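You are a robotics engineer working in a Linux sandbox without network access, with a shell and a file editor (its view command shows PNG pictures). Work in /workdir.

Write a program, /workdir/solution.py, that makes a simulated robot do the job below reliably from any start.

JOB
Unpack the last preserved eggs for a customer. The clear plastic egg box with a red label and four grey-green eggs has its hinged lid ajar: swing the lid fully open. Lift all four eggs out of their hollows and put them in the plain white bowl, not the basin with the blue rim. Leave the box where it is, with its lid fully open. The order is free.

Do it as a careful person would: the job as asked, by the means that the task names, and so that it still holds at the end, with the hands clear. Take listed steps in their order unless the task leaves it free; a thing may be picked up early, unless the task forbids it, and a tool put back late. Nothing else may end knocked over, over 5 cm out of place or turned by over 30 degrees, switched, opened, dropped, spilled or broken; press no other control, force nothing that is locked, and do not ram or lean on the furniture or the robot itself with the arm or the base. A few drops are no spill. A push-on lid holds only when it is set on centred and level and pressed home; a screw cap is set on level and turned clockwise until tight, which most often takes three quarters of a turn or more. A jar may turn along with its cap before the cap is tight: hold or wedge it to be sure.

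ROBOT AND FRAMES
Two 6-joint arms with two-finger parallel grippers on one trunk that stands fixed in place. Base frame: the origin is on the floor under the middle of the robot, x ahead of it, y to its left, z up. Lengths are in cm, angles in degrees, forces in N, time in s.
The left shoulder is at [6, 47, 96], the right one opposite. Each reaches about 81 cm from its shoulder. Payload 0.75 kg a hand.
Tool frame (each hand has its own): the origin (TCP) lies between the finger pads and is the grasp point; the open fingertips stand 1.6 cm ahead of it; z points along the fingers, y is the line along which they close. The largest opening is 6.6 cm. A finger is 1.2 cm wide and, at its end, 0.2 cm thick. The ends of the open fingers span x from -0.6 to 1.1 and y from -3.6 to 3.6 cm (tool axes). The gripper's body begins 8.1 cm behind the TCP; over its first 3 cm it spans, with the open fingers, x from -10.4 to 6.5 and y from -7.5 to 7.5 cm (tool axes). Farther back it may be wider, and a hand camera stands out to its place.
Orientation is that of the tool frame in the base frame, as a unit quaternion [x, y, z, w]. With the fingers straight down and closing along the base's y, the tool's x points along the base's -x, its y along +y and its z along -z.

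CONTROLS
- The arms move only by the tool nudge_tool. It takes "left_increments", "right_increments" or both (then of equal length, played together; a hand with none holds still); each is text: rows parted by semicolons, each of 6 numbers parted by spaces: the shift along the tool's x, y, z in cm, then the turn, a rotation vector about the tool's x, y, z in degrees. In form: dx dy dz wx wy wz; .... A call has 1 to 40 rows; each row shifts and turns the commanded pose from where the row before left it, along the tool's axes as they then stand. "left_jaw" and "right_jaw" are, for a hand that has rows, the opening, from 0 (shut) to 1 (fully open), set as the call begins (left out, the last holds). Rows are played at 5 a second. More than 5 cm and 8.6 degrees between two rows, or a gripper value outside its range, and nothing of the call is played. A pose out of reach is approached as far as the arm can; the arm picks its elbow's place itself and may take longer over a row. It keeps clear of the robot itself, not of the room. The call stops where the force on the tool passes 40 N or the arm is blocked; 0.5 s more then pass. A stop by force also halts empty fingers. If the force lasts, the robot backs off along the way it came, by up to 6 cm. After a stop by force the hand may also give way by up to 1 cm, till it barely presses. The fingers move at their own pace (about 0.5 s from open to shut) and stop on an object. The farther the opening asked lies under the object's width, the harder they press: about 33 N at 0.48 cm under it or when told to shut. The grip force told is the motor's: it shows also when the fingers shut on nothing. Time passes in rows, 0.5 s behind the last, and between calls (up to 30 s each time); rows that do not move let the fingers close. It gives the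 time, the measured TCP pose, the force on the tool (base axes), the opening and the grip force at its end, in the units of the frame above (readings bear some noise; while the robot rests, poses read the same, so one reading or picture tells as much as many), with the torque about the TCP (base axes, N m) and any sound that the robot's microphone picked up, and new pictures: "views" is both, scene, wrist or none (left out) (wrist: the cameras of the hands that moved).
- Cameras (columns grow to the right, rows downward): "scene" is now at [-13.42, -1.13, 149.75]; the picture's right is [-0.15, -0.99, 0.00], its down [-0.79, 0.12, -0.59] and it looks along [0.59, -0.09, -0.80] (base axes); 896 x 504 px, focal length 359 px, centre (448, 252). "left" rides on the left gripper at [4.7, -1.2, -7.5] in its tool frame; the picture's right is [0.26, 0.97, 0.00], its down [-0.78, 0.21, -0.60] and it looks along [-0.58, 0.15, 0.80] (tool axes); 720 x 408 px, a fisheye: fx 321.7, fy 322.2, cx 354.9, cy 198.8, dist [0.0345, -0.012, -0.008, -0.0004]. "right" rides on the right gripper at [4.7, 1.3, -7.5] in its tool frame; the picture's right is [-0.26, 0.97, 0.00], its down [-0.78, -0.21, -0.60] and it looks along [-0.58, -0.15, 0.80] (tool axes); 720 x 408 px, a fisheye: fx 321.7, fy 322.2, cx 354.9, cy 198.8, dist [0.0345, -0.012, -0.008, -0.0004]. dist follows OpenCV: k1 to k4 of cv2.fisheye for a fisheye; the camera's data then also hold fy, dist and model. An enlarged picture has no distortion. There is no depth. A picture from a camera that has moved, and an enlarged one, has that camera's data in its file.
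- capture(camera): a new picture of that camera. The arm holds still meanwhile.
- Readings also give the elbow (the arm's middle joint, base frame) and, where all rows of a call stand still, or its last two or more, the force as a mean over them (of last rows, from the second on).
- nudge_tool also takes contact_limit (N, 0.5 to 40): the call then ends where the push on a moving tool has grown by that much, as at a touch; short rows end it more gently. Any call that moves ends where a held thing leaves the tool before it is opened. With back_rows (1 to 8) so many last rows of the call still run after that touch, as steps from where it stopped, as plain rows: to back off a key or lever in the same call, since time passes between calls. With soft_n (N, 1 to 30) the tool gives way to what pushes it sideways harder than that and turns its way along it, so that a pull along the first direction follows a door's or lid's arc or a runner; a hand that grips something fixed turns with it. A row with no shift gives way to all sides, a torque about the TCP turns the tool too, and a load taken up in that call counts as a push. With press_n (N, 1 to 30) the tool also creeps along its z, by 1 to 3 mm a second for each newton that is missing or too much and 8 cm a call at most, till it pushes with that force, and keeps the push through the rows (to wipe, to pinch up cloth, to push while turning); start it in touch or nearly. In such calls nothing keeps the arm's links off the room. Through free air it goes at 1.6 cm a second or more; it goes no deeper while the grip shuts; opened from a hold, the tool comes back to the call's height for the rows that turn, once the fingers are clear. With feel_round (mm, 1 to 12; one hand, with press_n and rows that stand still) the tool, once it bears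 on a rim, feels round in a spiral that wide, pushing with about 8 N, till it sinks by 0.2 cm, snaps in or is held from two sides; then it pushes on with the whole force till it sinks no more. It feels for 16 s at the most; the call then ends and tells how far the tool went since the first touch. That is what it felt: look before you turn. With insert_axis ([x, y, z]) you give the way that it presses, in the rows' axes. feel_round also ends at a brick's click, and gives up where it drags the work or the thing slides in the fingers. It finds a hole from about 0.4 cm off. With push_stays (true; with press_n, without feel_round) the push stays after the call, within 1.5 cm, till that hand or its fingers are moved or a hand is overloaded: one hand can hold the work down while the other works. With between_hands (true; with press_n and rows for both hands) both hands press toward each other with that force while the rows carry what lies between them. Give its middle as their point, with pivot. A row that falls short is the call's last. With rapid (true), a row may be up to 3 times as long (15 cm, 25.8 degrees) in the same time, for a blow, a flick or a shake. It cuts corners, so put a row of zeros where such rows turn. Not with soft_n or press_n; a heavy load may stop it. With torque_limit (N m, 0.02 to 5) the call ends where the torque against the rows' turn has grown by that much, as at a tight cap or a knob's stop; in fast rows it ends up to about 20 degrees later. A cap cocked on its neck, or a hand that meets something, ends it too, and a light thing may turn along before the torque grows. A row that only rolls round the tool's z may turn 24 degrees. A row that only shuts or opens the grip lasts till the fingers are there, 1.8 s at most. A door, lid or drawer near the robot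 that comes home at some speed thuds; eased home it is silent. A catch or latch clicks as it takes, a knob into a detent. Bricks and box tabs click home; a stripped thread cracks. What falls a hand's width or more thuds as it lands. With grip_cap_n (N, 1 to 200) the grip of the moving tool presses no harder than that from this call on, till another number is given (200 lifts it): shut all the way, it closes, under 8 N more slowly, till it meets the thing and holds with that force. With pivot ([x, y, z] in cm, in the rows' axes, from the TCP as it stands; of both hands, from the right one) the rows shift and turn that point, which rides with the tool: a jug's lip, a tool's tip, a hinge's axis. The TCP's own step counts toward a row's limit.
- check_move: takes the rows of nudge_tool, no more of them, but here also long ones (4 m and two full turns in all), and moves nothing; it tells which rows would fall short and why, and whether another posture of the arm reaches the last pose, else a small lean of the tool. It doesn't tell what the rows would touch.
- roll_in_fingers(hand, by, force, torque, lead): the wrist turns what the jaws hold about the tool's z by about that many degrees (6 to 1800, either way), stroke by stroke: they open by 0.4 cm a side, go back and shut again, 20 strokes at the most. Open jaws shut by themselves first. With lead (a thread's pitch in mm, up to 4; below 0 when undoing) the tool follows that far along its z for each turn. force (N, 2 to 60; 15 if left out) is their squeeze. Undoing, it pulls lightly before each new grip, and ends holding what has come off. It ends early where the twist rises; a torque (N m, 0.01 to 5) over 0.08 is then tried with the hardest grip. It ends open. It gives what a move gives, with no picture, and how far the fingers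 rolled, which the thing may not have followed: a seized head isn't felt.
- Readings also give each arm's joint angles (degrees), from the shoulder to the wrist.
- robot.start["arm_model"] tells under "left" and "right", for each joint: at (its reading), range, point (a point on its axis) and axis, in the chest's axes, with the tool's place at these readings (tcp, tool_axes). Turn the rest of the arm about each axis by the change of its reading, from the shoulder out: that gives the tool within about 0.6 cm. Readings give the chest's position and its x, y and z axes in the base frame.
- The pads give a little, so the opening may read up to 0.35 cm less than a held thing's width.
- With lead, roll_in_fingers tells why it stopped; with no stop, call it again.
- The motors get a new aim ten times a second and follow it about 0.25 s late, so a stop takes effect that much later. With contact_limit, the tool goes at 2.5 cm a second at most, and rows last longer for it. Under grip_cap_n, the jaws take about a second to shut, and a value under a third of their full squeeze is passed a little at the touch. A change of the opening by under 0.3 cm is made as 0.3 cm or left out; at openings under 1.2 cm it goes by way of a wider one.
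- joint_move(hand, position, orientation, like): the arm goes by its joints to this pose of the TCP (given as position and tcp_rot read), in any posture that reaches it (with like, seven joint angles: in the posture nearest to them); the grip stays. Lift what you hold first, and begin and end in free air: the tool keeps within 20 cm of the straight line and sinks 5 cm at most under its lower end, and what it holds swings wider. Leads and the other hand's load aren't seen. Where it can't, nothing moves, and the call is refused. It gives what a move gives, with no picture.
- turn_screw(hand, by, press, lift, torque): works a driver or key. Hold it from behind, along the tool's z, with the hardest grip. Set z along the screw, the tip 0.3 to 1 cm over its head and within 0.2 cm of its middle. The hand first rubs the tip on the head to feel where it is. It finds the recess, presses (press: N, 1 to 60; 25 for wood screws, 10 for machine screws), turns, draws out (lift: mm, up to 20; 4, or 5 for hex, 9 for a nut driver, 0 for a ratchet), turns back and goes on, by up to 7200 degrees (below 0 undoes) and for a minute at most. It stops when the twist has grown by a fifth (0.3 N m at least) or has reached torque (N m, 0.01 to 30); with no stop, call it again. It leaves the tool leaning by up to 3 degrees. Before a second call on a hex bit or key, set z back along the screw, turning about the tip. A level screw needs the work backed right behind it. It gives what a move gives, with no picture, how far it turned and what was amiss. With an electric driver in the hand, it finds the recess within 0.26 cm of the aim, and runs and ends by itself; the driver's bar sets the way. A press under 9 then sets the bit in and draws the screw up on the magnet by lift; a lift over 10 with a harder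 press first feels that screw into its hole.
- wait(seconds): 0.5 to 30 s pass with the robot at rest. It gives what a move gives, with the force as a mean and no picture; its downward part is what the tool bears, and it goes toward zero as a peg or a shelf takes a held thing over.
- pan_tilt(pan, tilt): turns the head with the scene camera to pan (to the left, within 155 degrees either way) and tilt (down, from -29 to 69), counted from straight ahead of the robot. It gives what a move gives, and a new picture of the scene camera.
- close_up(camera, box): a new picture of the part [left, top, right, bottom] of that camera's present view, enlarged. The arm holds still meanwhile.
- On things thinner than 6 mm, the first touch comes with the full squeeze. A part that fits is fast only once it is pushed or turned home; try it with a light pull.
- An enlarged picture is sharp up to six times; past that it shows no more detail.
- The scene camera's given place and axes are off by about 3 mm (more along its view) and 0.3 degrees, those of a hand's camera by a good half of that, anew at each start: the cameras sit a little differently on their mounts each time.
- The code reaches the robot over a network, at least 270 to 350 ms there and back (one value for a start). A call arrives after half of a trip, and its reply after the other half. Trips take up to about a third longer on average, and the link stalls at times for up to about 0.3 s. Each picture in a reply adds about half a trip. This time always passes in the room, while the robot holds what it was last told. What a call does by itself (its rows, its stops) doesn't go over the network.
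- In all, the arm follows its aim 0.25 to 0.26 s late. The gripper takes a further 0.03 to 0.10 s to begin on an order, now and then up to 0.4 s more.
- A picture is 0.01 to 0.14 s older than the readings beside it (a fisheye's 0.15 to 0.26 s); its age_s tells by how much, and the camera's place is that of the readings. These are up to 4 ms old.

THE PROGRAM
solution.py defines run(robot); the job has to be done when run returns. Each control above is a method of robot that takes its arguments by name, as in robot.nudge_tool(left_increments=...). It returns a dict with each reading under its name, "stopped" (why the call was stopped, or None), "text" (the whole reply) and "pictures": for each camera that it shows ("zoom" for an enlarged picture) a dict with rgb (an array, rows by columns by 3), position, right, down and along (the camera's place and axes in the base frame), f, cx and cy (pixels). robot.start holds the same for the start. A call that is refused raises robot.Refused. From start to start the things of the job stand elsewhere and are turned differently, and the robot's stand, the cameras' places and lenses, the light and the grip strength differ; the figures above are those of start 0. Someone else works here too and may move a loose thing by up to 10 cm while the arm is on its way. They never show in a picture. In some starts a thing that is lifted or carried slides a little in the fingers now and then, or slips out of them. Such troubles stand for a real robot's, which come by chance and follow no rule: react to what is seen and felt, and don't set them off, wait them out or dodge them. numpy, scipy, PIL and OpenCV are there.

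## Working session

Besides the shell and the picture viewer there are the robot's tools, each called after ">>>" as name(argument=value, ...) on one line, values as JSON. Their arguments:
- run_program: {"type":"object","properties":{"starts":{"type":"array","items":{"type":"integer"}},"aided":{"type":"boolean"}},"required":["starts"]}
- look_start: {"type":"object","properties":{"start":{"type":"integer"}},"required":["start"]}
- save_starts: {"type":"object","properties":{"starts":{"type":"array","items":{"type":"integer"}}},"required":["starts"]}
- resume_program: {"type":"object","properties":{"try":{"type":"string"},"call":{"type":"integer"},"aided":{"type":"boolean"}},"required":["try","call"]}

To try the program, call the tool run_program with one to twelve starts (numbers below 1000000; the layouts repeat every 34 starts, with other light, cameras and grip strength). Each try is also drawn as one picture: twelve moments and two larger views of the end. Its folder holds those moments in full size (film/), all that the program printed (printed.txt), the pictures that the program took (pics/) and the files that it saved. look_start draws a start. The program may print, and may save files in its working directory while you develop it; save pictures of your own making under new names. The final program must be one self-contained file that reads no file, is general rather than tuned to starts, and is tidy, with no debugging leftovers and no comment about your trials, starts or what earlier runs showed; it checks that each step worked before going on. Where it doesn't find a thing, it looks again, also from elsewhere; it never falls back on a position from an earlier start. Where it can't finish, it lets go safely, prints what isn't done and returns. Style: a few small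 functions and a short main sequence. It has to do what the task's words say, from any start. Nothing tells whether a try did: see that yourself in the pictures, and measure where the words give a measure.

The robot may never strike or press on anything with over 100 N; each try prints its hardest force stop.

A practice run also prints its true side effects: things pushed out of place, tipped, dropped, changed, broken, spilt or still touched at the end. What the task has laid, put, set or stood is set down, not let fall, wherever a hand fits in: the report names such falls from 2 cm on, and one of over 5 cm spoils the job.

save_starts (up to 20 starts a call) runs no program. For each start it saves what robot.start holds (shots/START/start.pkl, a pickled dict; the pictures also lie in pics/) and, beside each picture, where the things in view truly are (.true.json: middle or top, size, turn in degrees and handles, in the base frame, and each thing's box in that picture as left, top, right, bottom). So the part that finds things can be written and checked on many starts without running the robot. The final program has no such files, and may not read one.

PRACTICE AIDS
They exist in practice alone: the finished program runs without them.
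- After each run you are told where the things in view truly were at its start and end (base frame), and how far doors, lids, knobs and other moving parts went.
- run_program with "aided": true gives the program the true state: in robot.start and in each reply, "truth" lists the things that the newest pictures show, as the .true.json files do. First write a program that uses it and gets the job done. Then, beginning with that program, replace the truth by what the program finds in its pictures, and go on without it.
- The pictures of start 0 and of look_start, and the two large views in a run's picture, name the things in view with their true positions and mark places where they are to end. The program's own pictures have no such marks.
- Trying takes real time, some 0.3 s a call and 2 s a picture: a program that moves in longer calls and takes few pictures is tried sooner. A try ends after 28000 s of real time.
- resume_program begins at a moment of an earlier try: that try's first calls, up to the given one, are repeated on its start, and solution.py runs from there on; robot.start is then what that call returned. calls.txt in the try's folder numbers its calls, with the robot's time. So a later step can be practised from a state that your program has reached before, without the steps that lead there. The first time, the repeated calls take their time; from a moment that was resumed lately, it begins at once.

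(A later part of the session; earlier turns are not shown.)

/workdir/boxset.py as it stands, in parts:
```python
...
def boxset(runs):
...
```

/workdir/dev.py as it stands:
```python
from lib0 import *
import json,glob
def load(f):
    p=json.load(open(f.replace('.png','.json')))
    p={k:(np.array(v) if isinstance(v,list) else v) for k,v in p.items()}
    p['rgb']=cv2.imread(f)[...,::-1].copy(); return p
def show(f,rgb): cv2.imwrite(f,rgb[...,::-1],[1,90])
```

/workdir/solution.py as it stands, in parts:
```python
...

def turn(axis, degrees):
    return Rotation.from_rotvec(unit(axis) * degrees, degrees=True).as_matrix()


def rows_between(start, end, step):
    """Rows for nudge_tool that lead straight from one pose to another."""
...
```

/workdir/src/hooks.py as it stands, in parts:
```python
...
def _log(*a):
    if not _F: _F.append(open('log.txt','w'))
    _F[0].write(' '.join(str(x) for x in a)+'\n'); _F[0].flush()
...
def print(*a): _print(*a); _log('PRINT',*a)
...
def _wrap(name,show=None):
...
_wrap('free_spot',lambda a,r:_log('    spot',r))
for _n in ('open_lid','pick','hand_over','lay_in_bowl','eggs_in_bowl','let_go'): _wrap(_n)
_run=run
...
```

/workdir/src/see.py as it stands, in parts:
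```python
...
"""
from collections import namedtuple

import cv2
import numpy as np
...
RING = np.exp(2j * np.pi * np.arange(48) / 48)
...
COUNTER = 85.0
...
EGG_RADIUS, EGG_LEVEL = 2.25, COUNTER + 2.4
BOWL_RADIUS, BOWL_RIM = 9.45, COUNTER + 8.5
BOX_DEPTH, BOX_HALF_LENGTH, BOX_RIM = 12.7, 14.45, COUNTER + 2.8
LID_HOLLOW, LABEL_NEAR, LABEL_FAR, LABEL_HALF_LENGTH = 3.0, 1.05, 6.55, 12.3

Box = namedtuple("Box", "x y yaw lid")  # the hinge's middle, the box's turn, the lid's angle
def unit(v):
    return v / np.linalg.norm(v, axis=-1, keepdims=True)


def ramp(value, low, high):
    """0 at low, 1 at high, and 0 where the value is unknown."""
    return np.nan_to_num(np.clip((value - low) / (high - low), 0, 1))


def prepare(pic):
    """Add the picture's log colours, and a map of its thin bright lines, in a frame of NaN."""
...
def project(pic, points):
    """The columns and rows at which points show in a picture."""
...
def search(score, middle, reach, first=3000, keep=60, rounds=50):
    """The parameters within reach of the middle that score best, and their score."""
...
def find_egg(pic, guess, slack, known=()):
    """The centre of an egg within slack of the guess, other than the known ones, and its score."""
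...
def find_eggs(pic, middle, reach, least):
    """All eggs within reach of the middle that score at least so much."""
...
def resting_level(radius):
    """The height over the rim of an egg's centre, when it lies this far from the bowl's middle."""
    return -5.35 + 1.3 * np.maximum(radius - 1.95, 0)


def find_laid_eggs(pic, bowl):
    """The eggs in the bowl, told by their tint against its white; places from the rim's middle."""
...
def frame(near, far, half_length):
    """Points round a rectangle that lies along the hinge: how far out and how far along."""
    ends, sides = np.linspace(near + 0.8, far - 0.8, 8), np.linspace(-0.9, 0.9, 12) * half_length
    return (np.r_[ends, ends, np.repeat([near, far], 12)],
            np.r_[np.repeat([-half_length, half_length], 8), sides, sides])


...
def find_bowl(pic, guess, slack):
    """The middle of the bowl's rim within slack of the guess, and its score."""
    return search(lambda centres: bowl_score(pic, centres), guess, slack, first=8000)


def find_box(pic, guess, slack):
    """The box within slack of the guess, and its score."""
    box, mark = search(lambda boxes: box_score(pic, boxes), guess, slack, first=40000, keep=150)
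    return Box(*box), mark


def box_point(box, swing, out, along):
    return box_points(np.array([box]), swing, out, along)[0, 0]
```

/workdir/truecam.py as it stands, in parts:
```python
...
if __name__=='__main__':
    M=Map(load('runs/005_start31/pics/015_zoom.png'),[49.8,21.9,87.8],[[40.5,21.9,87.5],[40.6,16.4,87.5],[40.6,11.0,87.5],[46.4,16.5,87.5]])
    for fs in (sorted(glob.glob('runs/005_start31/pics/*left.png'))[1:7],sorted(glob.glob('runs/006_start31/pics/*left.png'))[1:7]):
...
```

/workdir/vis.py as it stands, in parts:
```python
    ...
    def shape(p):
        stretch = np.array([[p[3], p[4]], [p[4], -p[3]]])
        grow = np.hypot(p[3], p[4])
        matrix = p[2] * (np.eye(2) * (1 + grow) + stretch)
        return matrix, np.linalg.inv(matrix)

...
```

```bash
cd /workdir && sed -i 's/= 3.0, 1.05, 6.55, 12.3/= 2.75, 1.15, 6.75, 12.65/; s/12.7, 14.45, COUNTER/12.85, 14.53, COUNTER/' src/see.py && python t6.py | tail -6; cat > t7.py <<'E'
from boxset import *
import see,time
from see import *
np.set_printoptions(precision=2,suppress=True,linewidth=220)
S=boxset(sorted(sum([glob.glob(a) for a in sys.argv[1:]],[])))
for sc,z,t in S:
    p=prepare(load(sc)); t0=time.time()
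    R=[find_box(p,[50,15,0,m],[18,25,25,r]) for m,r in ((50,50),(140,40))]
    b,m=max(R,key=lambda r:r[1]); b2,m2=find_box(prepare(load(z)),b,[1.5,1.5,3,12])
    print(z[5:],t[3:],'scene',np.array(b)-t[:4],'%.2f/%.2f'%(m,min(r[1] for r in R)),'zoom',np.array(b2)-t[:4],'%.2f'%m2,'%.1fs'%(time.time()-t0))
E
python t7.py 'runs/009_start[0-3]' > v/o1.txt & python t7.py 'runs/009_start[467]' > v/o2.txt; wait; cat v/o1.txt v/o2.txt | sed -E 's/ +/ /g; s/pics.//; s/_zoom.png//'
```

```text
LID_HOLLOW [0.678, 0.689, 0.693, 0.696, 0.695, 0.693, 0.676] 2.75
LABEL_NEAR [0.684, 0.693, 0.696, 0.696, 0.694, 0.693, 0.685] 1.15
LABEL_FAR [0.68, 0.692, 0.694, 0.696, 0.695, 0.695, 0.688] 6.75
LABEL_HALF_LENGTH [0.679, 0.69, 0.694, 0.696, 0.695, 0.692, 0.683] 12.65
BOX_DEPTH [0.672, 0.689, 0.693, 0.696, 0.696, 0.693, 0.679] 12.85
BOX_HALF_LENGTH [0.645, 0.683, 0.692, 0.696, 0.693, 0.679, 0.635] 14.53
009_start0/005 [23.6 nan] scene [ 0.53 0.07 nan -1.4 ] 0.55/0.47 zoom [0.05 0.19 nan 0.29] 0.72 1.9s
009_start0/015 [170. nan] scene [0.21 0.15 nan 3.73] 0.54/0.46 zoom [ 0.02 0.09 nan -0.11] 0.72 1.9s
009_start0/070 [170. nan] scene [0.09 0.1 nan 2.18] 0.56/0.50 zoom [-0.01 0.14 nan -0.82] 0.70 1.9s
009_start0/089 [170. nan] scene [-0.03 0.21 nan 1.12] 0.57/0.48 zoom [ 0. 0.12 nan -0.19] 0.70 1.9s
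009_start0/139 [170. nan] scene [ 0.08 0.09 nan -0.71] 0.53/0.45 zoom [ 0.07 0.15 nan -0.76] 0.70 1.9s
009_start0/157 [170. nan] scene [0.03 0.27 nan 1.32] 0.57/0.49 zoom [ 0.04 0.16 nan -0.39] 0.71 1.8s
009_start0/204 [170. nan] scene [-0.01 0.19 nan -0.73] 0.55/0.48 zoom [0.03 0.1 nan 0.07] 0.71 1.8s
009_start0/252 [170. nan] scene [0.4 0.17 nan 6.98] 0.51/0.44 zoom [-0.04 0.25 nan 4.12] 0.62 1.8s
009_start1/004 [23.6 0. ] scene [ 0.89 0.21 0.13 -0.45] 0.56/0.48 zoom [ 0.56 0.18 -0.05 0.56] 0.67 1.8s
009_start1/014 [170. 0.] scene [ 0.44 0.05 -0.28 -2.84] 0.55/0.44 zoom [ 0.53 0.15 -0.08 -0.02] 0.67 1.8s
009_start1/068 [170. 0.] scene [ 0.47 0.09 -0. 2.65] 0.56/0.45 zoom [ 0.45 0.15 -0.13 -0.59] 0.67 1.9s
009_start1/124 [170. 0.] scene [ 0.56 0.18 -0.79 2.41] 0.56/0.45 zoom [ 0.5 0.21 -0.2 -0.23] 0.66 1.9s
009_start1/175 [170. 0.] scene [ 0.49 0.14 -0.78 1.58] 0.57/0.44 zoom [ 0.45 0.16 -0.42 -0.68] 0.65 1.8s
009_start1/192 [170. 0.] scene [ 0.66 0.14 -0.48 2.56] 0.56/0.44 zoom [ 0.47 0.17 -0.53 -0.86] 0.66 1.7s
009_start1/241 [170. 4.] scene [ 1.02 0.2 -1.57 7.93] 0.56/0.44 zoom [ 0.47 0.2 -0.51 3.57] 0.58 1.9s
009_start2/004 [23.6 0. ] scene [ 0.62 -0.29 -0.29 -1.15] 0.54/0.46 zoom [ 0.35 -0.26 -0.42 0.49] 0.71 1.9s
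009_start2/014 [170. 0.] scene [ 0.34 -0.27 -0.37 3.29] 0.53/0.42 zoom [ 0.34 -0.32 -0.12 0.52] 0.68 1.9s
009_start2/071 [170. 0.] scene [ 0.24 -0.31 -0.38 3.34] 0.54/0.42 zoom [ 0.3 -0.36 -0.39 0.14] 0.68 1.9s
009_start2/123 [170. 0.] scene [ 0.3 -0.17 -0.59 2. ] 0.55/0.41 zoom [ 0.28 -0.25 -0.5 0.42] 0.67 2.0s
009_start2/172 [170. 0.] scene [ 0.33 -0.29 -0.46 0.64] 0.56/0.41 zoom [ 0.31 -0.3 -0.19 0.57] 0.69 1.9s
009_start2/219 [170. 3.] scene [ 0.48 -0.34 -1. 2.89] 0.55/0.42 zoom [ 0.23 -0.23 -0.16 2.8 ] 0.61 1.7s
009_start3/005 [23.6 nan] scene [0.19 0.22 nan 0.18] 0.55/0.46 zoom [ 0.07 0.2 nan -0.01] 0.73 1.7s
009_start3/015 [162. nan] scene [-0.03 0.3 nan 3.36] 0.57/0.49 zoom [-0.08 0.24 nan 0.9 ] 0.74 1.9s
009_start3/035 [162. nan] scene [-0.02 0.27 nan -1.3 ] 0.58/0.49 zoom [-0.08 0.24 nan 0.89] 0.74 1.9s
009_start3/055 [162.2 nan] scene [-0.03 0.3 nan -1.54] 0.58/0.49 zoom [-0.08 0.25 nan 0.92] 0.74 1.9s
009_start3/110 [162.3 nan] scene [-0.12 0.18 nan -1.05] 0.62/0.52 zoom [-0.04 0.25 nan 0.63] 0.73 1.9s
009_start3/117 [162.3 nan] scene [-0.13 0.19 nan -1.17] 0.61/0.52 zoom [-0.04 0.24 nan 0.61] 0.73 1.8s
009_start3/135 [162. nan] scene [ 0. 0.22 nan -0.46] 0.61/0.50 zoom [-0.1 0.24 nan 0.83] 0.73 1.6s
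009_start3/184 [170. nan] scene [0.01 0.18 nan 3.58] 0.55/0.49 zoom [-0.03 0.17 nan 0.62] 0.70 1.6s
009_start3/231 [170. nan] scene [-0. 0.26 nan 3.15] 0.56/0.48 zoom [-0.08 0.23 nan -0.17] 0.69 1.6s
009_start3/248 [170. nan] scene [-0.1 0.2 nan 1.19] 0.56/0.49 zoom [-0.07 0.17 nan 0.21] 0.68 1.6s
009_start3/265 [170. nan] scene [-0.04 0.05 nan 1.92] 0.56/0.51 zoom [-0.1 0.19 nan -0.06] 0.67 1.7s
009_start3/313 [170. nan] scene [0.39 0.22 nan 6.35] 0.55/0.48 zoom [-0.07 0.21 nan 4.3 ] 0.62 1.8s
009_start4/005 [23.6 nan] scene [0.1 0.21 nan 0.13] 0.53/0.44 zoom [0.15 0.29 nan 0.34] 0.70 1.9s
009_start4/015 [170. nan] scene [0.2 0.27 nan 3.09] 0.53/0.46 zoom [0.11 0.32 nan 0.1 ] 0.70 1.9s
009_start4/034 [170. nan] scene [0.19 0.29 nan 3.02] 0.53/0.46 zoom [0.11 0.33 nan 0.05] 0.70 2.0s
009_start4/089 [170. nan] scene [0.19 0.21 nan 2.96] 0.55/0.47 zoom [0.01 0.28 nan 0.08] 0.69 1.8s
009_start4/141 [170. nan] scene [0.22 0.22 nan 2.33] 0.51/0.46 zoom [0.07 0.28 nan 0.28] 0.66 1.9s
009_start4/189 [170. nan] scene [0.03 0.29 nan 0.24] 0.51/0.45 zoom [ 0.02 0.28 nan -0.64] 0.68 2.0s
009_start4/238 [170. nan] scene [0.52 0.28 nan 6.09] 0.48/0.42 zoom [-0.07 0.29 nan 3.94] 0.57 2.1s
009_start6/005 [23.6 nan] scene [ 0.82 0.3 nan -1.02] 0.50/0.41 zoom [0.49 0.23 nan 0.09] 0.66 1.8s
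009_start6/015 [161.9 nan] scene [0.53 0.27 nan 0.36] 0.54/0.46 zoom [ 0.5 0.24 nan -0.04] 0.74 1.8s
009_start6/071 [162. nan] scene [ 0.59 0.28 nan -1.35] 0.55/0.48 zoom [0.42 0.32 nan 0.03] 0.74 1.9s
009_start6/125 [162.7 nan] scene [ 0.49 0.11 nan -1.11] 0.56/0.50 zoom [0.45 0.29 nan 0.26] 0.74 1.9s
009_start6/176 [164.4 nan] scene [0.42 0.28 nan 0.52] 0.54/0.50 zoom [0.43 0.3 nan 0.32] 0.72 2.1s
009_start6/193 [170. nan] scene [0.46 0.38 nan 1.66] 0.50/0.48 zoom [0.42 0.33 nan 0.16] 0.67 1.8s
009_start6/200 [170. nan] scene [0.41 0.38 nan 4.27] 0.49/0.48 zoom [0.43 0.34 nan 0.23] 0.67 1.9s
009_start6/207 [170. nan] scene [0.5 0.25 nan 5.72] 0.49/0.48 zoom [ 0.38 0.32 nan -0.13] 0.67 1.9s
009_start6/256 [170. nan] scene [1.05 0.33 nan 7.69] 0.52/0.45 zoom [0.46 0.37 nan 4.38] 0.60 2.0s
009_start7/005 [23.6 0. ] scene [ 0.32 0.06 0.25 -0.36] 0.52/0.44 zoom [ 0.09 -0. 0.12 0.51] 0.71 1.9s
009_start7/015 [145. 2.] scene [ 0.4 0.06 -0.33 -3.73] 0.52/0.42 zoom [ 0.44 -0.01 -0.29 -1.58] 0.74 2.0s
009_start7/024 [165.3 4. ] scene [ 0.99 0.09 0.22 -4.53] 0.51/0.40 zoom [ 0.87 0.16 0.42 -4.59] 0.67 1.9s
009_start7/080 [158.7 0. ] scene [0.22 0.06 0.14 0.24] 0.53/0.40 zoom [ 0.19 -0. 0.1 0.47] 0.75 1.7s
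009_start7/133 [160.5 0. ] scene [ 0.27 -0.04 0.13 -0.81] 0.53/0.41 zoom [0.1 0.03 0.71 0.68] 0.74 1.8s
009_start7/181 [162.3 0. ] scene [ 0.18 0.07 -1. 0.93] 0.48/0.40 zoom [ 0.11 0.05 -0.28 0.47] 0.70 1.8s
009_start7/198 [162.6 0. ] scene [ 0.15 0.07 -0.38 2.71] 0.47/0.42 zoom [ 0.12 0.02 -0.17 0.48] 0.69 1.7s
009_start7/215 [162.6 0. ] scene [ 0.14 0.06 -0.24 2.14] 0.47/0.42 zoom [0.11 0.07 0.17 0.34] 0.69 1.8s
009_start7/232 [164. 0.] scene [ 0.33 0.01 -0.71 2.51] 0.47/0.42 zoom [0.11 0.04 0.04 0.65] 0.68 1.8s
009_start7/249 [164.4 0. ] scene [ 0.32 0.09 -0.62 3.2 ] 0.47/0.42 zoom [0.12 0.09 0.05 0.79] 0.68 1.9s
009_start7/266 [164.2 0. ] scene [0.28 0.06 0.09 2.23] 0.47/0.41 zoom [0.09 0.04 0.18 0.83] 0.68 1.7s
009_start7/283 [164.2 0. ] scene [ 0.4 0.06 -0.65 3.39] 0.46/0.41 zoom [ 0.11 0.03 -0.46 0.42] 0.69 1.6s
```

```bash
cd /workdir && cat > lays.py <<'E'
import sys,re,numpy as np
np.set_printoptions(precision=1,suppress=True)
arr=lambda s:np.array(s.split(),float)
for d in sys.argv[1:]:
    L=[re.sub(r'\s+',' ',l).strip() for l in open(d+'/log.txt')]; print('==',d)
    for i,l in enumerate(L):
        if not l.startswith('lay_in_bowl'): continue
        j=i+1; out=''; seat=None; bowl=None; nb=0
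        m=re.search(r'\[(.*?)\]',l)
        if m: seat=arr(m.group(1))
        while j<len(L) and not L[j].startswith(('-> lay','PRINT','eggs_in')):
            k=L[j]; m=re.search(r'\[(.*?)\]',k)
            if k.startswith('spot'): spot=arr(m.group(1)); out+='spot%s'%spot
            elif k.startswith('in tool'): seat=arr(m.group(1)); out+=' seat%s'%seat
            elif k.startswith('bowl #'): bowl=arr(m.group(1)); nb+=1; out+=' b%.1f/%s'%(bowl[2],k[-3:])
            elif k.startswith('#') and nb>=2 and seat is not None:
                p=arr(m.group(1)); f=arr(re.search(r'F \[(.*?)\]',k).group(1)); h=p[2]-seat[2]-bowl[2]-spot[2]
                if h<6: out+=' %.1f(F%d%s)'%(h,f[2],'T' if 'asked' in k else '')
            j+=1
        nx=[k for k in L[j:j+8] if k.startswith('laid')]
        print(out,nx[0][10:] if nx else L[j] if j<len(L) else '')
E
python lays.py runs/009_start[012347]
```

```text
== runs/009_start0
spot[-1.8  0.  -5.3] b94.0/.32 b93.9/.42 4.3(F4) 2.3(F6) 0.2(F1T) 0.2(F0) [-0.5, 1.1, -5.4]] [1.5 0.09]
spot[-0.5 -3.5 -3.3] b94.0/.49 b94.0/.46 3.6(F2) 2.4(F4) 0.3(F6) 0.3(F-1) [[-1.0, -2.5, -4.4], [-0.3, 2.1, -5.2]] [1.37 1.36 0.02]
spot[ 3.5 -0.5 -3. ] b94.1/.32 b94.0/.26 3.5(F5) 1.8(F5) 1.7(F-2T) 1.7(F-2) [[3.2, -0.9, -3.6], [-0.3, 2.1, -5.2], [-1.4, -2.3, -4.4]] [1.26 1.23 1.21 0.03]
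spot[-4.3  1.2 -2. ] b93.8/.48 b93.7/.39 4.0(F3) 1.8(F3) 1.7(F-1T) 1.7(F0) [[3.2, -0.9, -3.6], [-4.2, 1.7, -2.0], [-1.0, -2.5, -4.4], [0.0, 2.4, -4.8]] [1.25 1.12 1.11 0.6 ]
== runs/009_start1
spot[-1.8  0.  -5.3] b93.3/.31 b93.3/.44 4.0(F3) 3.7(F-6T) 3.8(F-4T) 4.1(F-5) [1.2, 0.9, -5.4]] [1.5 0.12]
spot[-3.  -1.2 -3.7] b93.6/.44 b93.5/.41 3.3(F2) 2.1(F3) 0.8(F4) 0.8(F3) [-2.1, -1.6, -4.4], [1.7, 1.3, -5.2]] [1.32 1.31 0.05]
spot[-2.4  3.2 -2.7] b93.5/.44 b93.5/.40 3.4(F2) 2.2(F4) 0.2(F3) -0.1(F3) [[-1.9, -1.9, -4.4], [-2.0, 2.6, -3.6], [1.8, 1.0, -5.2]] [1.22 1.13 0.77 0.01]
spot[ 3.  -3.  -2.4] b93.2/.29 b93.1/.27 3.0(F3) 1.8(F4) 0.1(F7) 0.0(F4) [[2.4, -3.1, -2.8], [-2.0, 2.6, -3.6], [-1.9, -1.9, -4.4], [1.8, 1.0, -5.2]] [1.26 1.11 1.08 0.69]
== runs/009_start2
spot[-1.8  0.  -5.3] b93.7/.35 b93.6/.38 5.1(F6) 1.3(F5) 0.5(F-4T) 0.6(F-2) [1.1, 1.1, -5.4]] [1.5 0.05]
spot[-2.8 -1.6 -3.7] b93.5/.39 b93.0/.41 5.1(F6) 1.1(F6) 0.8(F-3T) 0.8(F-3) [1.4, 1.1, -5.4], [-2.1, -2.1, -4.0]] [1.34 1.31 0.03]
spot[-2.8  2.8 -2.7] b93.9/.49 b93.9/.39 4.3(F3) 2.2(F5) -0.1(F5) -0.2(F6) [[-1.8, -2.4, -4.0], [-2.3, 2.3, -3.6], [1.6, 0.9, -5.4]] [1.23 1.16 0.77 0.03]
spot[ 3.  -3.  -2.4] b93.8/.33 b93.6/.26 4.1(F4) 2.3(F6) 0.1(F8) 0.0(F6) [[2.4, -3.1, -2.8], [-2.0, 2.6, -3.6], [-1.9, -1.9, -4.4], [1.6, 0.9, -5.4]] [1.21 1.17 1.08 0.56]
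== runs/009_start3
spot[-1.8  0.  -5.3] b93.6/.41 b93.2/.35 4.2(F1) 2.4(F4) 0.1(F8) 0.1(F7) [1.7, -0.5, -5.4]] [1.5 0.07]
spot[-2.9  0.8 -4. ] b93.7/.42 b93.6/.34 3.9(F2) 2.5(F5) 0.1(F6) 0.1(F2) [[-2.7, 0.4, -4.4], [1.7, -0.5, -5.4]] [1.29 1.08 0.06]
spot[ 0.5  4.  -2.7] b93.8/.32 b93.7/.27 3.5(F2) 1.6(F2) 0.7(F3) 0.7(F1) [[-2.7, 0.4, -4.4], [0.4, 3.3, -3.6], [1.7, -0.7, -5.4]] [1.12 1.01 0.86 0.06]
spot[-1.1 -4.1 -2.4] b92.5/.39 b93.2/.39 2.4(F2) 2.0(F3) 0.6(F-3T) 0.7(F1) [[-0.5, -3.6, -3.2], [-2.6, 0.7, -4.4], [0.4, 3.3, -3.6], [2.1, -0.3, -5.2]] [1.21 1.07 0.82 0.57]
== runs/009_start4
spot[-1.8  0.  -5.3] b93.6/.35 b93.5/.38 4.5(F4) 2.5(F6) 0.3(F-2T) 0.3(F-2) [1.2, -0.9, -5.4]] [1.5 0.11]
spot[-3.   1.2 -3.7] b93.7/.42 b93.6/.35 4.6(F3) 2.2(F5) 0.9(F-4T) 0.9(F-3) [[-2.2, 0.9, -4.8], [2.1, -0.3, -5.2]] [1.3 1.18 0.04]
spot[-1.  -3.6 -3. ] b93.3/.39 b93.0/.43 4.5(F3) 2.4(F6) 0.4(F-1T) 0.4(F-3) [[-2.1, 1.2, -4.8], [-0.4, -3.3, -3.6], [2.1, 0.0, -5.2]] [1.23 1.22 0.81 0.03]
spot[ 1.1  4.1 -2.2] b93.3/.28 b93.6/.26 3.5(F3) 1.8(F3) 0.9(F4) 0.7(F1) [[-0.9, -3.5, -3.2], [-2.6, 0.7, -4.4], [0.9, 3.5, -3.2], [2.0, -0.5, -5.2]] [1.21 1.09 1.09 0.61]
== runs/009_start7
spot[-1.8  0.  -5.3] b93.8/.30 b93.7/.38 4.4(F2) 2.4(F3) 2.4(F0T) 2.4(F1) [1.5, 0.0, -5.4]] [1.5 0.05]
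spot[-3.2  0.  -3.7] b93.7/.42 b93.7/.40 3.7(F2) 2.2(F2) 0.5(F4) 0.5(F-3) [[-3.0, 0.0, -4.0], [2.1, 0.0, -5.2]] [1.29 1.15 0.05]
spot[ 0.   4.  -2.7] b93.9/.23 b93.7/.23 4.7(F5) 2.0(F4) 1.2(F-3T) 1.2(F-5) [[0.0, 3.6, -3.2], [-2.7, -0.4, -4.4], [2.1, -0.3, -5.2]] [1.22 1.2 0.87 0.02]
```

```bash
cd /workdir && cp src/act.py src/act_v1.py && cat > src/act.py <<'E'


DOWN = np.diag([-1.0, 1.0, -1.0])
SHOULDER = {"left": np.array([6, 47, 96]), "right": np.array([6, -47, 96])}
PARK = {"left": np.array([26, 45, 114]), "right": np.array([27, -43, 112])}
WRIST_BEHIND_TCP, WRIST_REACH, FULL_OPENING = 20.0, 57.5, 6.6
GRIP_FORCE = 11
CARRY_LEVEL = COUNTER + 14
GIVING, TAKING = turn(X, -55) @ turn(Z, -90) @ DOWN, turn(X, 55) @ DOWN

# The outside of an open hand, in its tool frame.
HAND_SHAPE = np.array([(x, side * y, z) for xs, y, z in (
    ((-0.6, 1.1), 3.4, 1.6), ((-1, 2.7), 4.3, -2), ((-1.5, 4), 5.5, -5), ((-10.4, 0, 6.5), 7.5, -8.1))
    for x in xs for side in (-1, 0, 1)])

# The fingertip's way round the hinge: swing, distance from the hinge, lean of the hand.
LID_PATH = np.array([(10.5, 10.4, 60), (37, 10.8, 60), (66, 10.9, 50), (90, 10.5, 40),
                     (122, 9.4, 32), (155, 8.3, 30), (178, 7.9, 29), (192, 8.0, 28)])
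LID_SWUNG, LID_OPEN = 155, 167


class Setback(Exception):
    """A step did not work; the program backs off, looks again and tries anew."""


def need(condition, problem):
    if not condition:
        raise Setback(problem)


def overreach(hand, place, axes):
    """By how much a pose lies beyond the arm's easy reach."""
    return np.linalg.norm(place - WRIST_BEHIND_TCP * axes[..., 2] - SHOULDER[hand], axis=-1) - WRIST_REACH


def poses_between(hand, start, end, step):
    """Poses a step apart that lead straight to the end, drawn in where the arm would be stretched."""
    twist = Rotation.from_matrix(start[1].T @ end[1]).as_rotvec(degrees=True)
    count = int(max(np.linalg.norm(end[0] - start[0]) / step, np.linalg.norm(twist) / min(7, 3 * step))) + 1
    for share in np.arange(1, count + 1) / count:
        place = start[0] + share * (end[0] - start[0])
        axes = start[1] @ Rotation.from_rotvec(share * twist, degrees=True).as_matrix()
        yield place + max(overreach(hand, place, axes) - 0.8, 0) * unit((SHOULDER[hand] - place) * (X + Y)), axes


def row_between(start, end):
    """The row for nudge_tool that leads from one pose to the next."""
    twist = Rotation.from_matrix(start[1].T @ end[1]).as_rotvec(degrees=True)
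    return " ".join(f"{value:.4f}" for value in (*start[1].T @ (end[0] - start[0]), *twist))


class Bot:
    """The robot, with its newest readings, where its hands were sent and where they hold an egg."""

    def __init__(self, robot):
        self.robot, self.now = robot, robot.start
        self.aim = {hand: self.pose(hand) for hand in PARK}
        self.seat = {hand: np.array([0.3, 0, 0.8]) for hand in PARK}

    def pose(self, hand):
        return np.array(self.now[f"{hand}_position"]), Rotation.from_quat(self.now[f"{hand}_tcp_rot"]).as_matrix()

    def holds(self, hand):
        return self.now[f"{hand}_width"] > 3.5 and self.now[f"{hand}_grasp_force"] > 3

    def held_egg(self, hand):
        """The centre of the egg that the hand should be holding."""
        need(self.holds(hand), f"the egg has slipped from the {hand} hand")
        place, axes = self.pose(hand)
        return place + axes @ self.seat[hand]

    def move(self, hand, *poses, step=3.0, rest=1, opening=None, **options):
        """Move through the poses, rest for some rows, and check that the hand has arrived."""
        way = [self.aim[hand]]
        for pose in poses:
            way += poses_between(hand, way[-1], pose, step)
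        way += [way[-1]] * rest
        rows = [row_between(*leg) for leg in zip(way, way[1:])]
        if opening is not None:
            options[f"{hand}_jaw"] = min(opening / FULL_OPENING, 1)
        for first in range(0, len(rows), 40):
            part = rows[first:first + 40]
            self.now = self.robot.nudge_tool(**{f"{hand}_increments": "; ".join(part)}, **options)
            self.aim[hand] = way[first + len(part)]
            if self.now["stopped"] or np.linalg.norm(self.pose(hand)[0] - self.aim[hand][0]) > 3.5:
                self.aim = {each: self.pose(each) for each in PARK}
                raise Setback(self.now["stopped"] or f"the {hand} hand has not arrived")

    def shift(self, hand, by, **options):
        place, axes = self.aim[hand]
        self.move(hand, (place + by, axes), **options)

    def park(self, hand):
        if np.linalg.norm(self.aim[hand][0] - PARK[hand]) > 3:
            self.move(hand, (PARK[hand], DOWN))

    def picture(self, camera):
        self.now = self.robot.capture(camera=camera)
        return prepare(self.now["pictures"][camera])

    def close_up(self, scene, place, half_width):
        """An enlarged scene picture of what lies round the place."""
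        column, row = project(scene, place)
        half = half_width * scene["f"] / np.linalg.norm(place - scene["position"]) * np.array([1, 0.56])
        middle = np.clip([column, row], half, scene["rgb"].shape[1::-1] - half)
        box = [int(v) for v in (*(middle - half), *(middle + half))]
        return prepare(self.robot.close_up(camera="scene", box=box)["pictures"]["zoom"])


def leaning(hand, place, heading=0):
    """The most upright axes with this heading in which the hand reaches the place."""
    for lean in range(0, 46, 2):
        axes = turn(np.cross(place - SHOULDER[hand], Z), lean) @ turn(Z, heading) @ DOWN
        if overreach(hand, place, axes) < 0:
            return axes
    raise Setback(f"{place.round()} is out of the {hand} hand's reach")


def look_for(bot, find, name):
    """Turn the head this way and that until find(scene) gives a thing."""
    for pan, tilt in ((0, 47), (15, 42), (-20, 52)):
        thing = find(prepare(bot.robot.pan_tilt(pan=pan, tilt=tilt)["pictures"]["scene"]))
        if thing is not None:
            return thing
    raise Setback(f"the {name} is not to be seen")


def locate_bowl(bot):
    """The middle of the bowl's rim."""
    def find(scene):
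        bowl, mark = find_bowl(scene, [48, -12, BOWL_RIM], [24, 42, 0])
        return bowl if mark > 0.65 else None
    return look_for(bot, find, "bowl")


def locate_box(bot):
    """The box, and the eggs that lie in it."""
    def find(scene):
        fits = [find_box(scene, [50, 15, 0, lid], [18, 25, 25, 45]) for lid in (45, 135)]
        box, _ = max(fits, key=lambda fit: fit[1])
        near = bot.close_up(scene, box_point(box, 0, 0, 0), 28)
        box, mark = find_box(near, box._replace(lid=90), [1.5, 1.5, 3, 90])
        middle = np.r_[box_point(box, 0, BOX_DEPTH / 2, 0)[:2], EGG_LEVEL]
        return (box, find_eggs(near, middle, [8, 16, 0], 0.6)) if mark > 0.5 else None
    return look_for(bot, find, "egg box")


def open_lid(bot, box):
    """Reach under the lid over the empty hollows with shut fingers and swing it over."""
    def pose(swing, out, lean, back=0):
        axes = turn(Z, box.yaw) @ turn(Y, -lean) @ DOWN
        way_in = turn(Z, box.yaw) @ turn(Y, swing - LID_PATH[0, 0]) @ X
        return box_point(box, swing, out, 6) - 1.6 * axes[:, 2] - back * way_in, axes

    swing = max(box.lid - 13, 0.45 * box.lid)
    entry = [swing] + [np.interp(swing, LID_PATH[:, 0], LID_PATH[:, i]) for i in (1, 2)]
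    place, axes = pose(*entry, back=7)
    bot.move("left", (place - 8 * axes[:, 2] + 2 * Z, axes), (place, axes), opening=0)
    scene = bot.picture("scene")
    _, mark = find_box(scene, box, [12, 12, 20, 0])
    need(find_box(scene, box, [1, 1, 2, 5])[1] > mark - 0.05, "the box has been moved")
    bot.picture("left")
    bot.move("left", pose(*entry), step=1.2)
    bot.picture("scene")
    bot.move("left", *(pose(*stop) for stop in LID_PATH if stop[0] > swing + 5), step=1.2)
    bot.move("left", pose(146, 7.2, 30), pose(78, 14.3, 20))


def sight_egg(bot, hand, guess, slack):
    """Where the hand's camera sees the egg: in the base frame and in the tool's."""
    egg, mark = find_egg(bot.picture(hand), guess, slack)
    need(mark > 0.5, f"the {hand} hand does not see the egg")
    place, axes = bot.pose(hand)
    return egg, axes.T @ (egg - place)


def check_seat(bot, hand, pic):
    """Note where the held egg sits in the hand now."""
    egg, mark = find_egg(pic, bot.held_egg(hand), 1.5)
    if mark > 0.3:
        place, axes = bot.pose(hand)
        bot.seat[hand] = axes.T @ (egg - place)


def close_on(bot, hand, egg, depth, opening):
    """Steer the fingers round the egg by the hand's camera, till it lies at that depth, and grip."""
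    seat = np.array([0.3, np.clip(bot.seat[hand][1], -0.4, 0.4), depth])
    egg, seen = sight_egg(bot, hand, egg, 3.5)
    for back in (4, 2, 0.9, 0, 0):
        miss = seen - seat - back * Z
        if back == 0 and miss[2] < 0.35:
            break
        bot.shift(hand, bot.pose(hand)[1] @ miss, step=0.3 + back / 3, opening=opening)
        egg, seen = sight_egg(bot, hand, egg, 1.5)
    need(seen[2] < 1.7 and abs(seen[0] - seat[0]) < 1, "the fingers did not get round the egg")
    bot.move(hand, rest=5, opening=0, grip_cap_n=GRIP_FORCE)
    need(bot.holds(hand), f"the {hand} hand missed the egg")
    bot.seat[hand] = seen


def choose_grasp(egg, box, bowl):
    """The hand and the axes, as near to upright and square to the box as reach and room allow."""
    def options(hand, side):
        turns = [turn(turn(Z, way) @ X, lean) @ turn(Z, heading) for heading in range(-75, 76, 15)
                 for way in range(0, 360, 15) for lean in range(0, 42, 3)]
        usual = turn(Z, box.yaw) @ turn(turn(Z, side * 30) @ X, -side * 12)
        turns = np.array(turns) @ usual
        points = egg + (HAND_SHAPE - 0.7 * Z) @ (turns @ DOWN).transpose(0, 2, 1)
        from_bowl = np.hypot(*(points - bowl).T[:2]).T - BOWL_RADIUS + np.clip(BOWL_RIM - points[..., 2] - 3, 0, 9) / 1.3
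        room = np.minimum(np.maximum(from_bowl, points[..., 2] - BOWL_RIM) - 1, points[..., 2] - COUNTER - 0.5)
        cost = Rotation.from_matrix(turns @ usual.T).magnitude() - np.minimum(room.min(1), 0)
        cost += 10 * (overreach(hand, egg + 3 * Z, turns @ DOWN) > 0)
        return cost.min(), hand, turns[cost.argmin()] @ DOWN

    cost, hand, axes = min(options("left", 1), options("right", -1))
    need(cost < 2.5, "no hand can get at the egg")
    return hand, axes


def pick(bot, egg, box, bowl):
    """Take an egg and lift it; a lid that leans on something is first drawn free with it."""
    hand, axes = choose_grasp(egg, box, bowl)
    ahead, aside, _ = (egg - box_point(box, 0, BOX_DEPTH / 2, 0)) @ turn(Z, box.yaw)
    in_hollow = abs(ahead) < 4.5 and abs(aside) < 12.5
    bot.move(hand, (egg - axes @ [-1, 0, 15], axes), (egg - axes @ [-1, 0, 8.5], axes), opening=FULL_OPENING)
    close_on(bot, hand, egg, 0.7, 5.1 if in_hollow else FULL_OPENING)
    if in_hollow and box.lid < LID_OPEN:
        bot.shift(hand, turn(Z, box.yaw) @ X * -np.clip(0.25 * (LID_OPEN - box.lid), 0.6, 2), step=0.3)
    bot.shift(hand, 7 * Z, step=1)
    check_seat(bot, hand, bot.picture(hand))


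def meeting_place(box):
    return np.array([min(box.x - 5, 50), 2, CARRY_LEVEL])


def hand_over(bot, box):
    """Pass the egg from the left hand to the right."""
    place, axes = bot.aim["left"]
    giving = meeting_place(box) - GIVING @ bot.seat["left"], GIVING
    bot.move("left", (np.r_[place[:2], CARRY_LEVEL], axes), giving, step=2)
    egg = bot.held_egg("left")
    bot.move("right", *((egg - back * TAKING[:, 2], TAKING) for back in (15, 9)), opening=FULL_OPENING)
    close_on(bot, "right", bot.held_egg("left"), 0.5, FULL_OPENING)
    bot.move("left", rest=2, opening=FULL_OPENING)
    bot.shift("left", -10 * GIVING[:, 2], step=1.5)
    check_seat(bot, "right", bot.picture("right"))
    bot.park("left")


def look_into_bowl(bot, bowl):
    """Bring the right hand's camera over the bowl; gives the bowl as it sees it, and the picture."""
    for _ in range(3):
        place = bowl + [-5, 0, 10]
        low, axes = bot.aim["right"]
        bot.move("right", (np.r_[low[:2], max(low[2], CARRY_LEVEL)], axes), (place, leaning("right", place)), step=2)
        pic = bot.picture("right")
        seen, mark = find_bowl(pic, bowl, [13, 13, 2])
        need(mark > 0.3, "the bowl is not under the hand")
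        if np.linalg.norm(seen - bowl) < 3:
            return seen, pic
        bowl = seen
    raise Setback("the bowl does not stay in its place")


def free_spot(laid):
    """The lowest place, from the middle of the rim, where one more egg can rest in the bowl."""
    spots = np.outer(np.arange(1.5, 4.6, 0.25), RING).ravel()
    level = resting_level(abs(spots))
    for x, y, z in laid:
        apart = abs(spots - complex(x, y))
        level = np.where(apart < 5, np.maximum(level, z + np.sqrt(np.maximum(25 - apart ** 2, 0))), level)
    best = np.argmin(level + 0.02 * abs(spots.imag) + 0.01 * spots.real)
    return np.array([spots[best].real, spots[best].imag, level[best]])


def lay_in_bowl(bot, bowl, laid):
    """Set the right hand's egg down in the bowl, beside those that lie there; gives the bowl."""
    bowl, _ = look_into_bowl(bot, bowl)
    spot = free_spot(laid)
    axes = leaning("right", bowl + spot + 3 * Z, (np.degrees(np.arctan2(spot[1], spot[0])) + 90) % 180 - 90)
    bot.move("right", (bowl + [*spot[:2], 5] - axes @ bot.seat["right"], axes), step=2)
    pic = bot.picture("right")
    check_seat(bot, "right", pic)
    bowl, mark = find_bowl(pic, bowl, [2.5, 2.5, 1.2])
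    need(mark > 0.15, "the bowl is not under the hand")
    for _ in range(8):
        way = bowl + spot - bot.held_egg("right")
        if way[2] > -0.6 or way[2] > -3 and bot.now["right_contact_force"][2] > 10:
            break
        way[2] = min(way[2] + 3, max(way[2] + 0.3, -1))
        bot.shift("right", way, step=max(0.25, -way[2] / 6))
    bot.move("right", rest=3, opening=bot.now["right_width"] + 1.2)
    bot.shift("right", 11 * Z, step=1.5)
    return bowl


def eggs_in_bowl(bot, bowl):
    """The eggs in the bowl, as places from the middle of its rim."""
    bowl, pic = look_into_bowl(bot, bowl)
    return find_laid_eggs(pic, bowl)


def stray_egg(bot, bowl):
    """An egg that lies on the counter, sought from the head and then from both sides of the bowl."""
    def outside_bowl(pic):
        eggs = find_eggs(pic, [48, -5, EGG_LEVEL], [24, 48, 0], 0.55)
        at_rim = [egg + (pic["position"] - egg) * (BOWL_RIM - egg[2]) / (pic["position"][2] - egg[2]) for egg in eggs]
        return [egg for egg, point in zip(eggs, at_rim) if np.linalg.norm(point - bowl) > BOWL_RADIUS - 0.5]

    bot.park("right")
    scene = bot.picture("scene")
    for guess in outside_bowl(scene):
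        egg, mark = find_egg(bot.close_up(scene, guess, 14), guess, [1.5, 1.5, 0])
        if mark > 0.55:
            return egg
    for side in (1, -1):
        place = bowl + [2, 12 * side, 14]
        bot.move("right", (place, leaning("right", place)), opening=FULL_OPENING)
        eggs = outside_bowl(bot.picture("right"))
        bot.park("right")
        if eggs:
            return eggs[0]
    raise Setback("an egg is missing")


def next_egg(eggs, box):
    """The egg with the fewest others beside it in the fingers' way, and of these the leftmost."""
    def beside(egg):
        offsets = abs((np.array(eggs) - egg) @ turn(Z, box.yaw))
        return np.sum((offsets[:, 0] < 3) & (offsets[:, 1] < 7))
    return min(eggs, key=lambda egg: (beside(egg), -egg[1]))


def back_off(bot):
    """Draw both hands away from what they were at."""
    for hand in PARK:
        place, axes = bot.aim[hand]
        if place[2] < CARRY_LEVEL + 5:
            back = place - (0 if bot.holds(hand) else 7) * axes[:, 2]
            with suppress(Setback, bot.robot.Refused):
                bot.move(hand, (back, axes), (np.r_[back[:2], max(back[2], CARRY_LEVEL)], axes), step=1.5)


def run(robot):
    bot = Bot(robot)
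    box, bowl, laid = None, None, []
    for _ in range(30):
        try:
            if bot.holds("left"):
                hand_over(bot, box)
            elif bot.holds("right"):
                bowl = lay_in_bowl(bot, bowl, laid)
                laid = eggs_in_bowl(bot, bowl)
            else:
                for hand in PARK:
                    bot.park(hand)
                bowl, (box, eggs) = locate_bowl(bot), locate_box(bot)
                if box.lid < LID_SWUNG:
                    open_lid(bot, box)
                    continue
                if len(eggs) + len(laid) < 4:
                    laid = eggs_in_bowl(bot, bowl)
                    bot.park("right")
                if len(laid) == 4 and not eggs:
                    print(f"Done; the lid is at {box.lid:.0f} degrees.")
                    return
                pick(bot, next_egg(eggs, box) if eggs else stray_egg(bot, bowl), box, bowl)
        except (Setback, robot.Refused) as problem:
            print(f"Setback: {problem}")
            back_off(bot)
E
python - <<'E'
s=open('/workdir/src/see.py').read()
s=s.replace('from collections import namedtuple\n','from collections import namedtuple\nfrom contextlib import suppress\n')
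s=s.replace('''def ramp(''','''def turn(axis, degrees):
    return Rotation.from_rotvec(unit(axis) * degrees, degrees=True).as_matrix()


def ramp(''')
open('/workdir/src/see.py','w').write(s)
h=open('/workdir/src/hooks.py').read()
h=h.replace("for _n in ('open_lid','pick','hand_over','lay_in_bowl','eggs_in_bowl','let_go'): _wrap(_n)","""_wrap('check_seat',lambda a,r:_log('      seat',a[1],a[0].seat[a[1]]))
_wrap('choose_grasp',lambda a,r:_log('    grasp',r[0],'z',r[1][:,2],'x',r[1][:,0]))
for _n in ('open_lid','pick','hand_over','lay_in_bowl','eggs_in_bowl','stray_egg','back_off'): _wrap(_n)""")
open('/workdir/src/hooks.py','w').write(h)
E
cat src/see.py src/act.py > /tmp/core.py; cd /tmp && python - <<'E'
import time,numpy as np
from core import *
np.set_printoptions(precision=2,suppress=True)
for bx,by,bowl in ((44.9,21.9,(44,-10)),(49.9,16.9,(44.5,-12.7)),(54.9,11.9,(54.7,-17)),(44.9,11.9,(41,-17))):
    box=Box(bx,by,0,170); bowl=np.r_[bowl,93.5]
    for d in ((-3.5,-5.4),(-9.3,0),(-9.3,-10.8)):
        egg=np.array([bx+d[0],by+d[1],87.4]); t=time.time(); h,a=choose_grasp(egg,box,bowl); print(egg,h,'z',a[:,2],'x',a[:,0],round(time.time()-t,2))
    for d in ((0,7.6),(-7.6,0),(0,-7.6),(7.6,0),(0,11)):
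        egg=np.r_[bowl[:2]+d,87.3]
        try: h,a=choose_grasp(egg,box,bowl); print('   stray',egg,h,'z',a[:,2],'x',a[:,0])
        except Setback as e: print('   stray',egg,e)
E
```

```text
[41.4 16.5 87.4] left z [ 0.1  -0.18 -0.98] x [-0.99 -0.01 -0.1 ] 0.23
[35.6 21.9 87.4] left z [ 0.1  -0.18 -0.98] x [-0.99 -0.01 -0.1 ] 0.22
[35.6 11.1 87.4] left z [ 0.1  -0.18 -0.98] x [-0.99 -0.01 -0.1 ] 0.23
   stray [44.  -2.4 87.3] no hand can get at the egg
   stray [ 36.4 -10.   87.3] right z [ 0.6   0.47 -0.65] x [-0.77  0.14 -0.62]
   stray [ 44.  -17.6  87.3] no hand can get at the egg
   stray [ 51.6 -10.   87.3] no hand can get at the egg
   stray [44.   1.  87.3] left z [ 0.24 -0.38 -0.89] x [-0.4   0.8  -0.45]
[46.4 11.5 87.4] left z [ 0.1  -0.18 -0.98] x [-0.99 -0.01 -0.1 ] 0.22
[40.6 16.9 87.4] left z [ 0.1  -0.18 -0.98] x [-0.99 -0.01 -0.1 ] 0.23
[40.6  6.1 87.4] left z [ 0.1  -0.18 -0.98] x [-0.99 -0.01 -0.1 ] 0.22
   stray [44.5 -5.1 87.3] no hand can get at the egg
   stray [ 36.9 -12.7  87.3] right z [ 0.6   0.47 -0.65] x [-0.77  0.14 -0.62]
   stray [ 44.5 -20.3  87.3] no hand can get at the egg
   stray [ 52.1 -12.7  87.3] no hand can get at the egg
   stray [44.5 -1.7 87.3] left z [ 0.24 -0.38 -0.89] x [-0.4   0.8  -0.45]
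[51.4  6.5 87.4] left z [ 0.2  -0.15 -0.97] x [-0.98 -0.01 -0.2 ] 0.22
[45.6 11.9 87.4] left z [ 0.1  -0.18 -0.98] x [-0.99 -0.01 -0.1 ] 0.23
[45.6  1.1 87.4] left z [ 0.15 -0.19 -0.97] x [-0.99 -0.01 -0.15] 0.22
   stray [54.7 -9.4 87.3] no hand can get at the egg
   stray [ 47.1 -17.   87.3] right z [ 0.6   0.47 -0.65] x [-0.77  0.14 -0.62]
   stray [ 54.7 -24.6  87.3] no hand can get at the egg
   stray [ 62.3 -17.   87.3] no hand can get at the egg
   stray [54.7 -6.  87.3] right z [ 0.54 -0.   -0.84] x [-0.42  0.87 -0.27]
[41.4  6.5 87.4] left z [ 0.1  -0.18 -0.98] x [-0.99 -0.01 -0.1 ] 0.22
[35.6 11.9 87.4] left z [ 0.1  -0.18 -0.98] x [-0.99 -0.01 -0.1 ] 0.23
[35.6  1.1 87.4] left z [ 0.1  -0.18 -0.98] x [-0.99 -0.01 -0.1 ] 0.22
   stray [41.  -9.4 87.3] no hand can get at the egg
   stray [ 33.4 -17.   87.3] right z [ 0.6   0.47 -0.65] x [-0.77  0.14 -0.62]
   stray [ 41.  -24.6  87.3] no hand can get at the egg
   stray [ 48.6 -17.   87.3] no hand can get at the egg
   stray [41.  -6.  87.3] left z [ 0.24 -0.38 -0.89] x [-0.4   0.8  -0.45]
```

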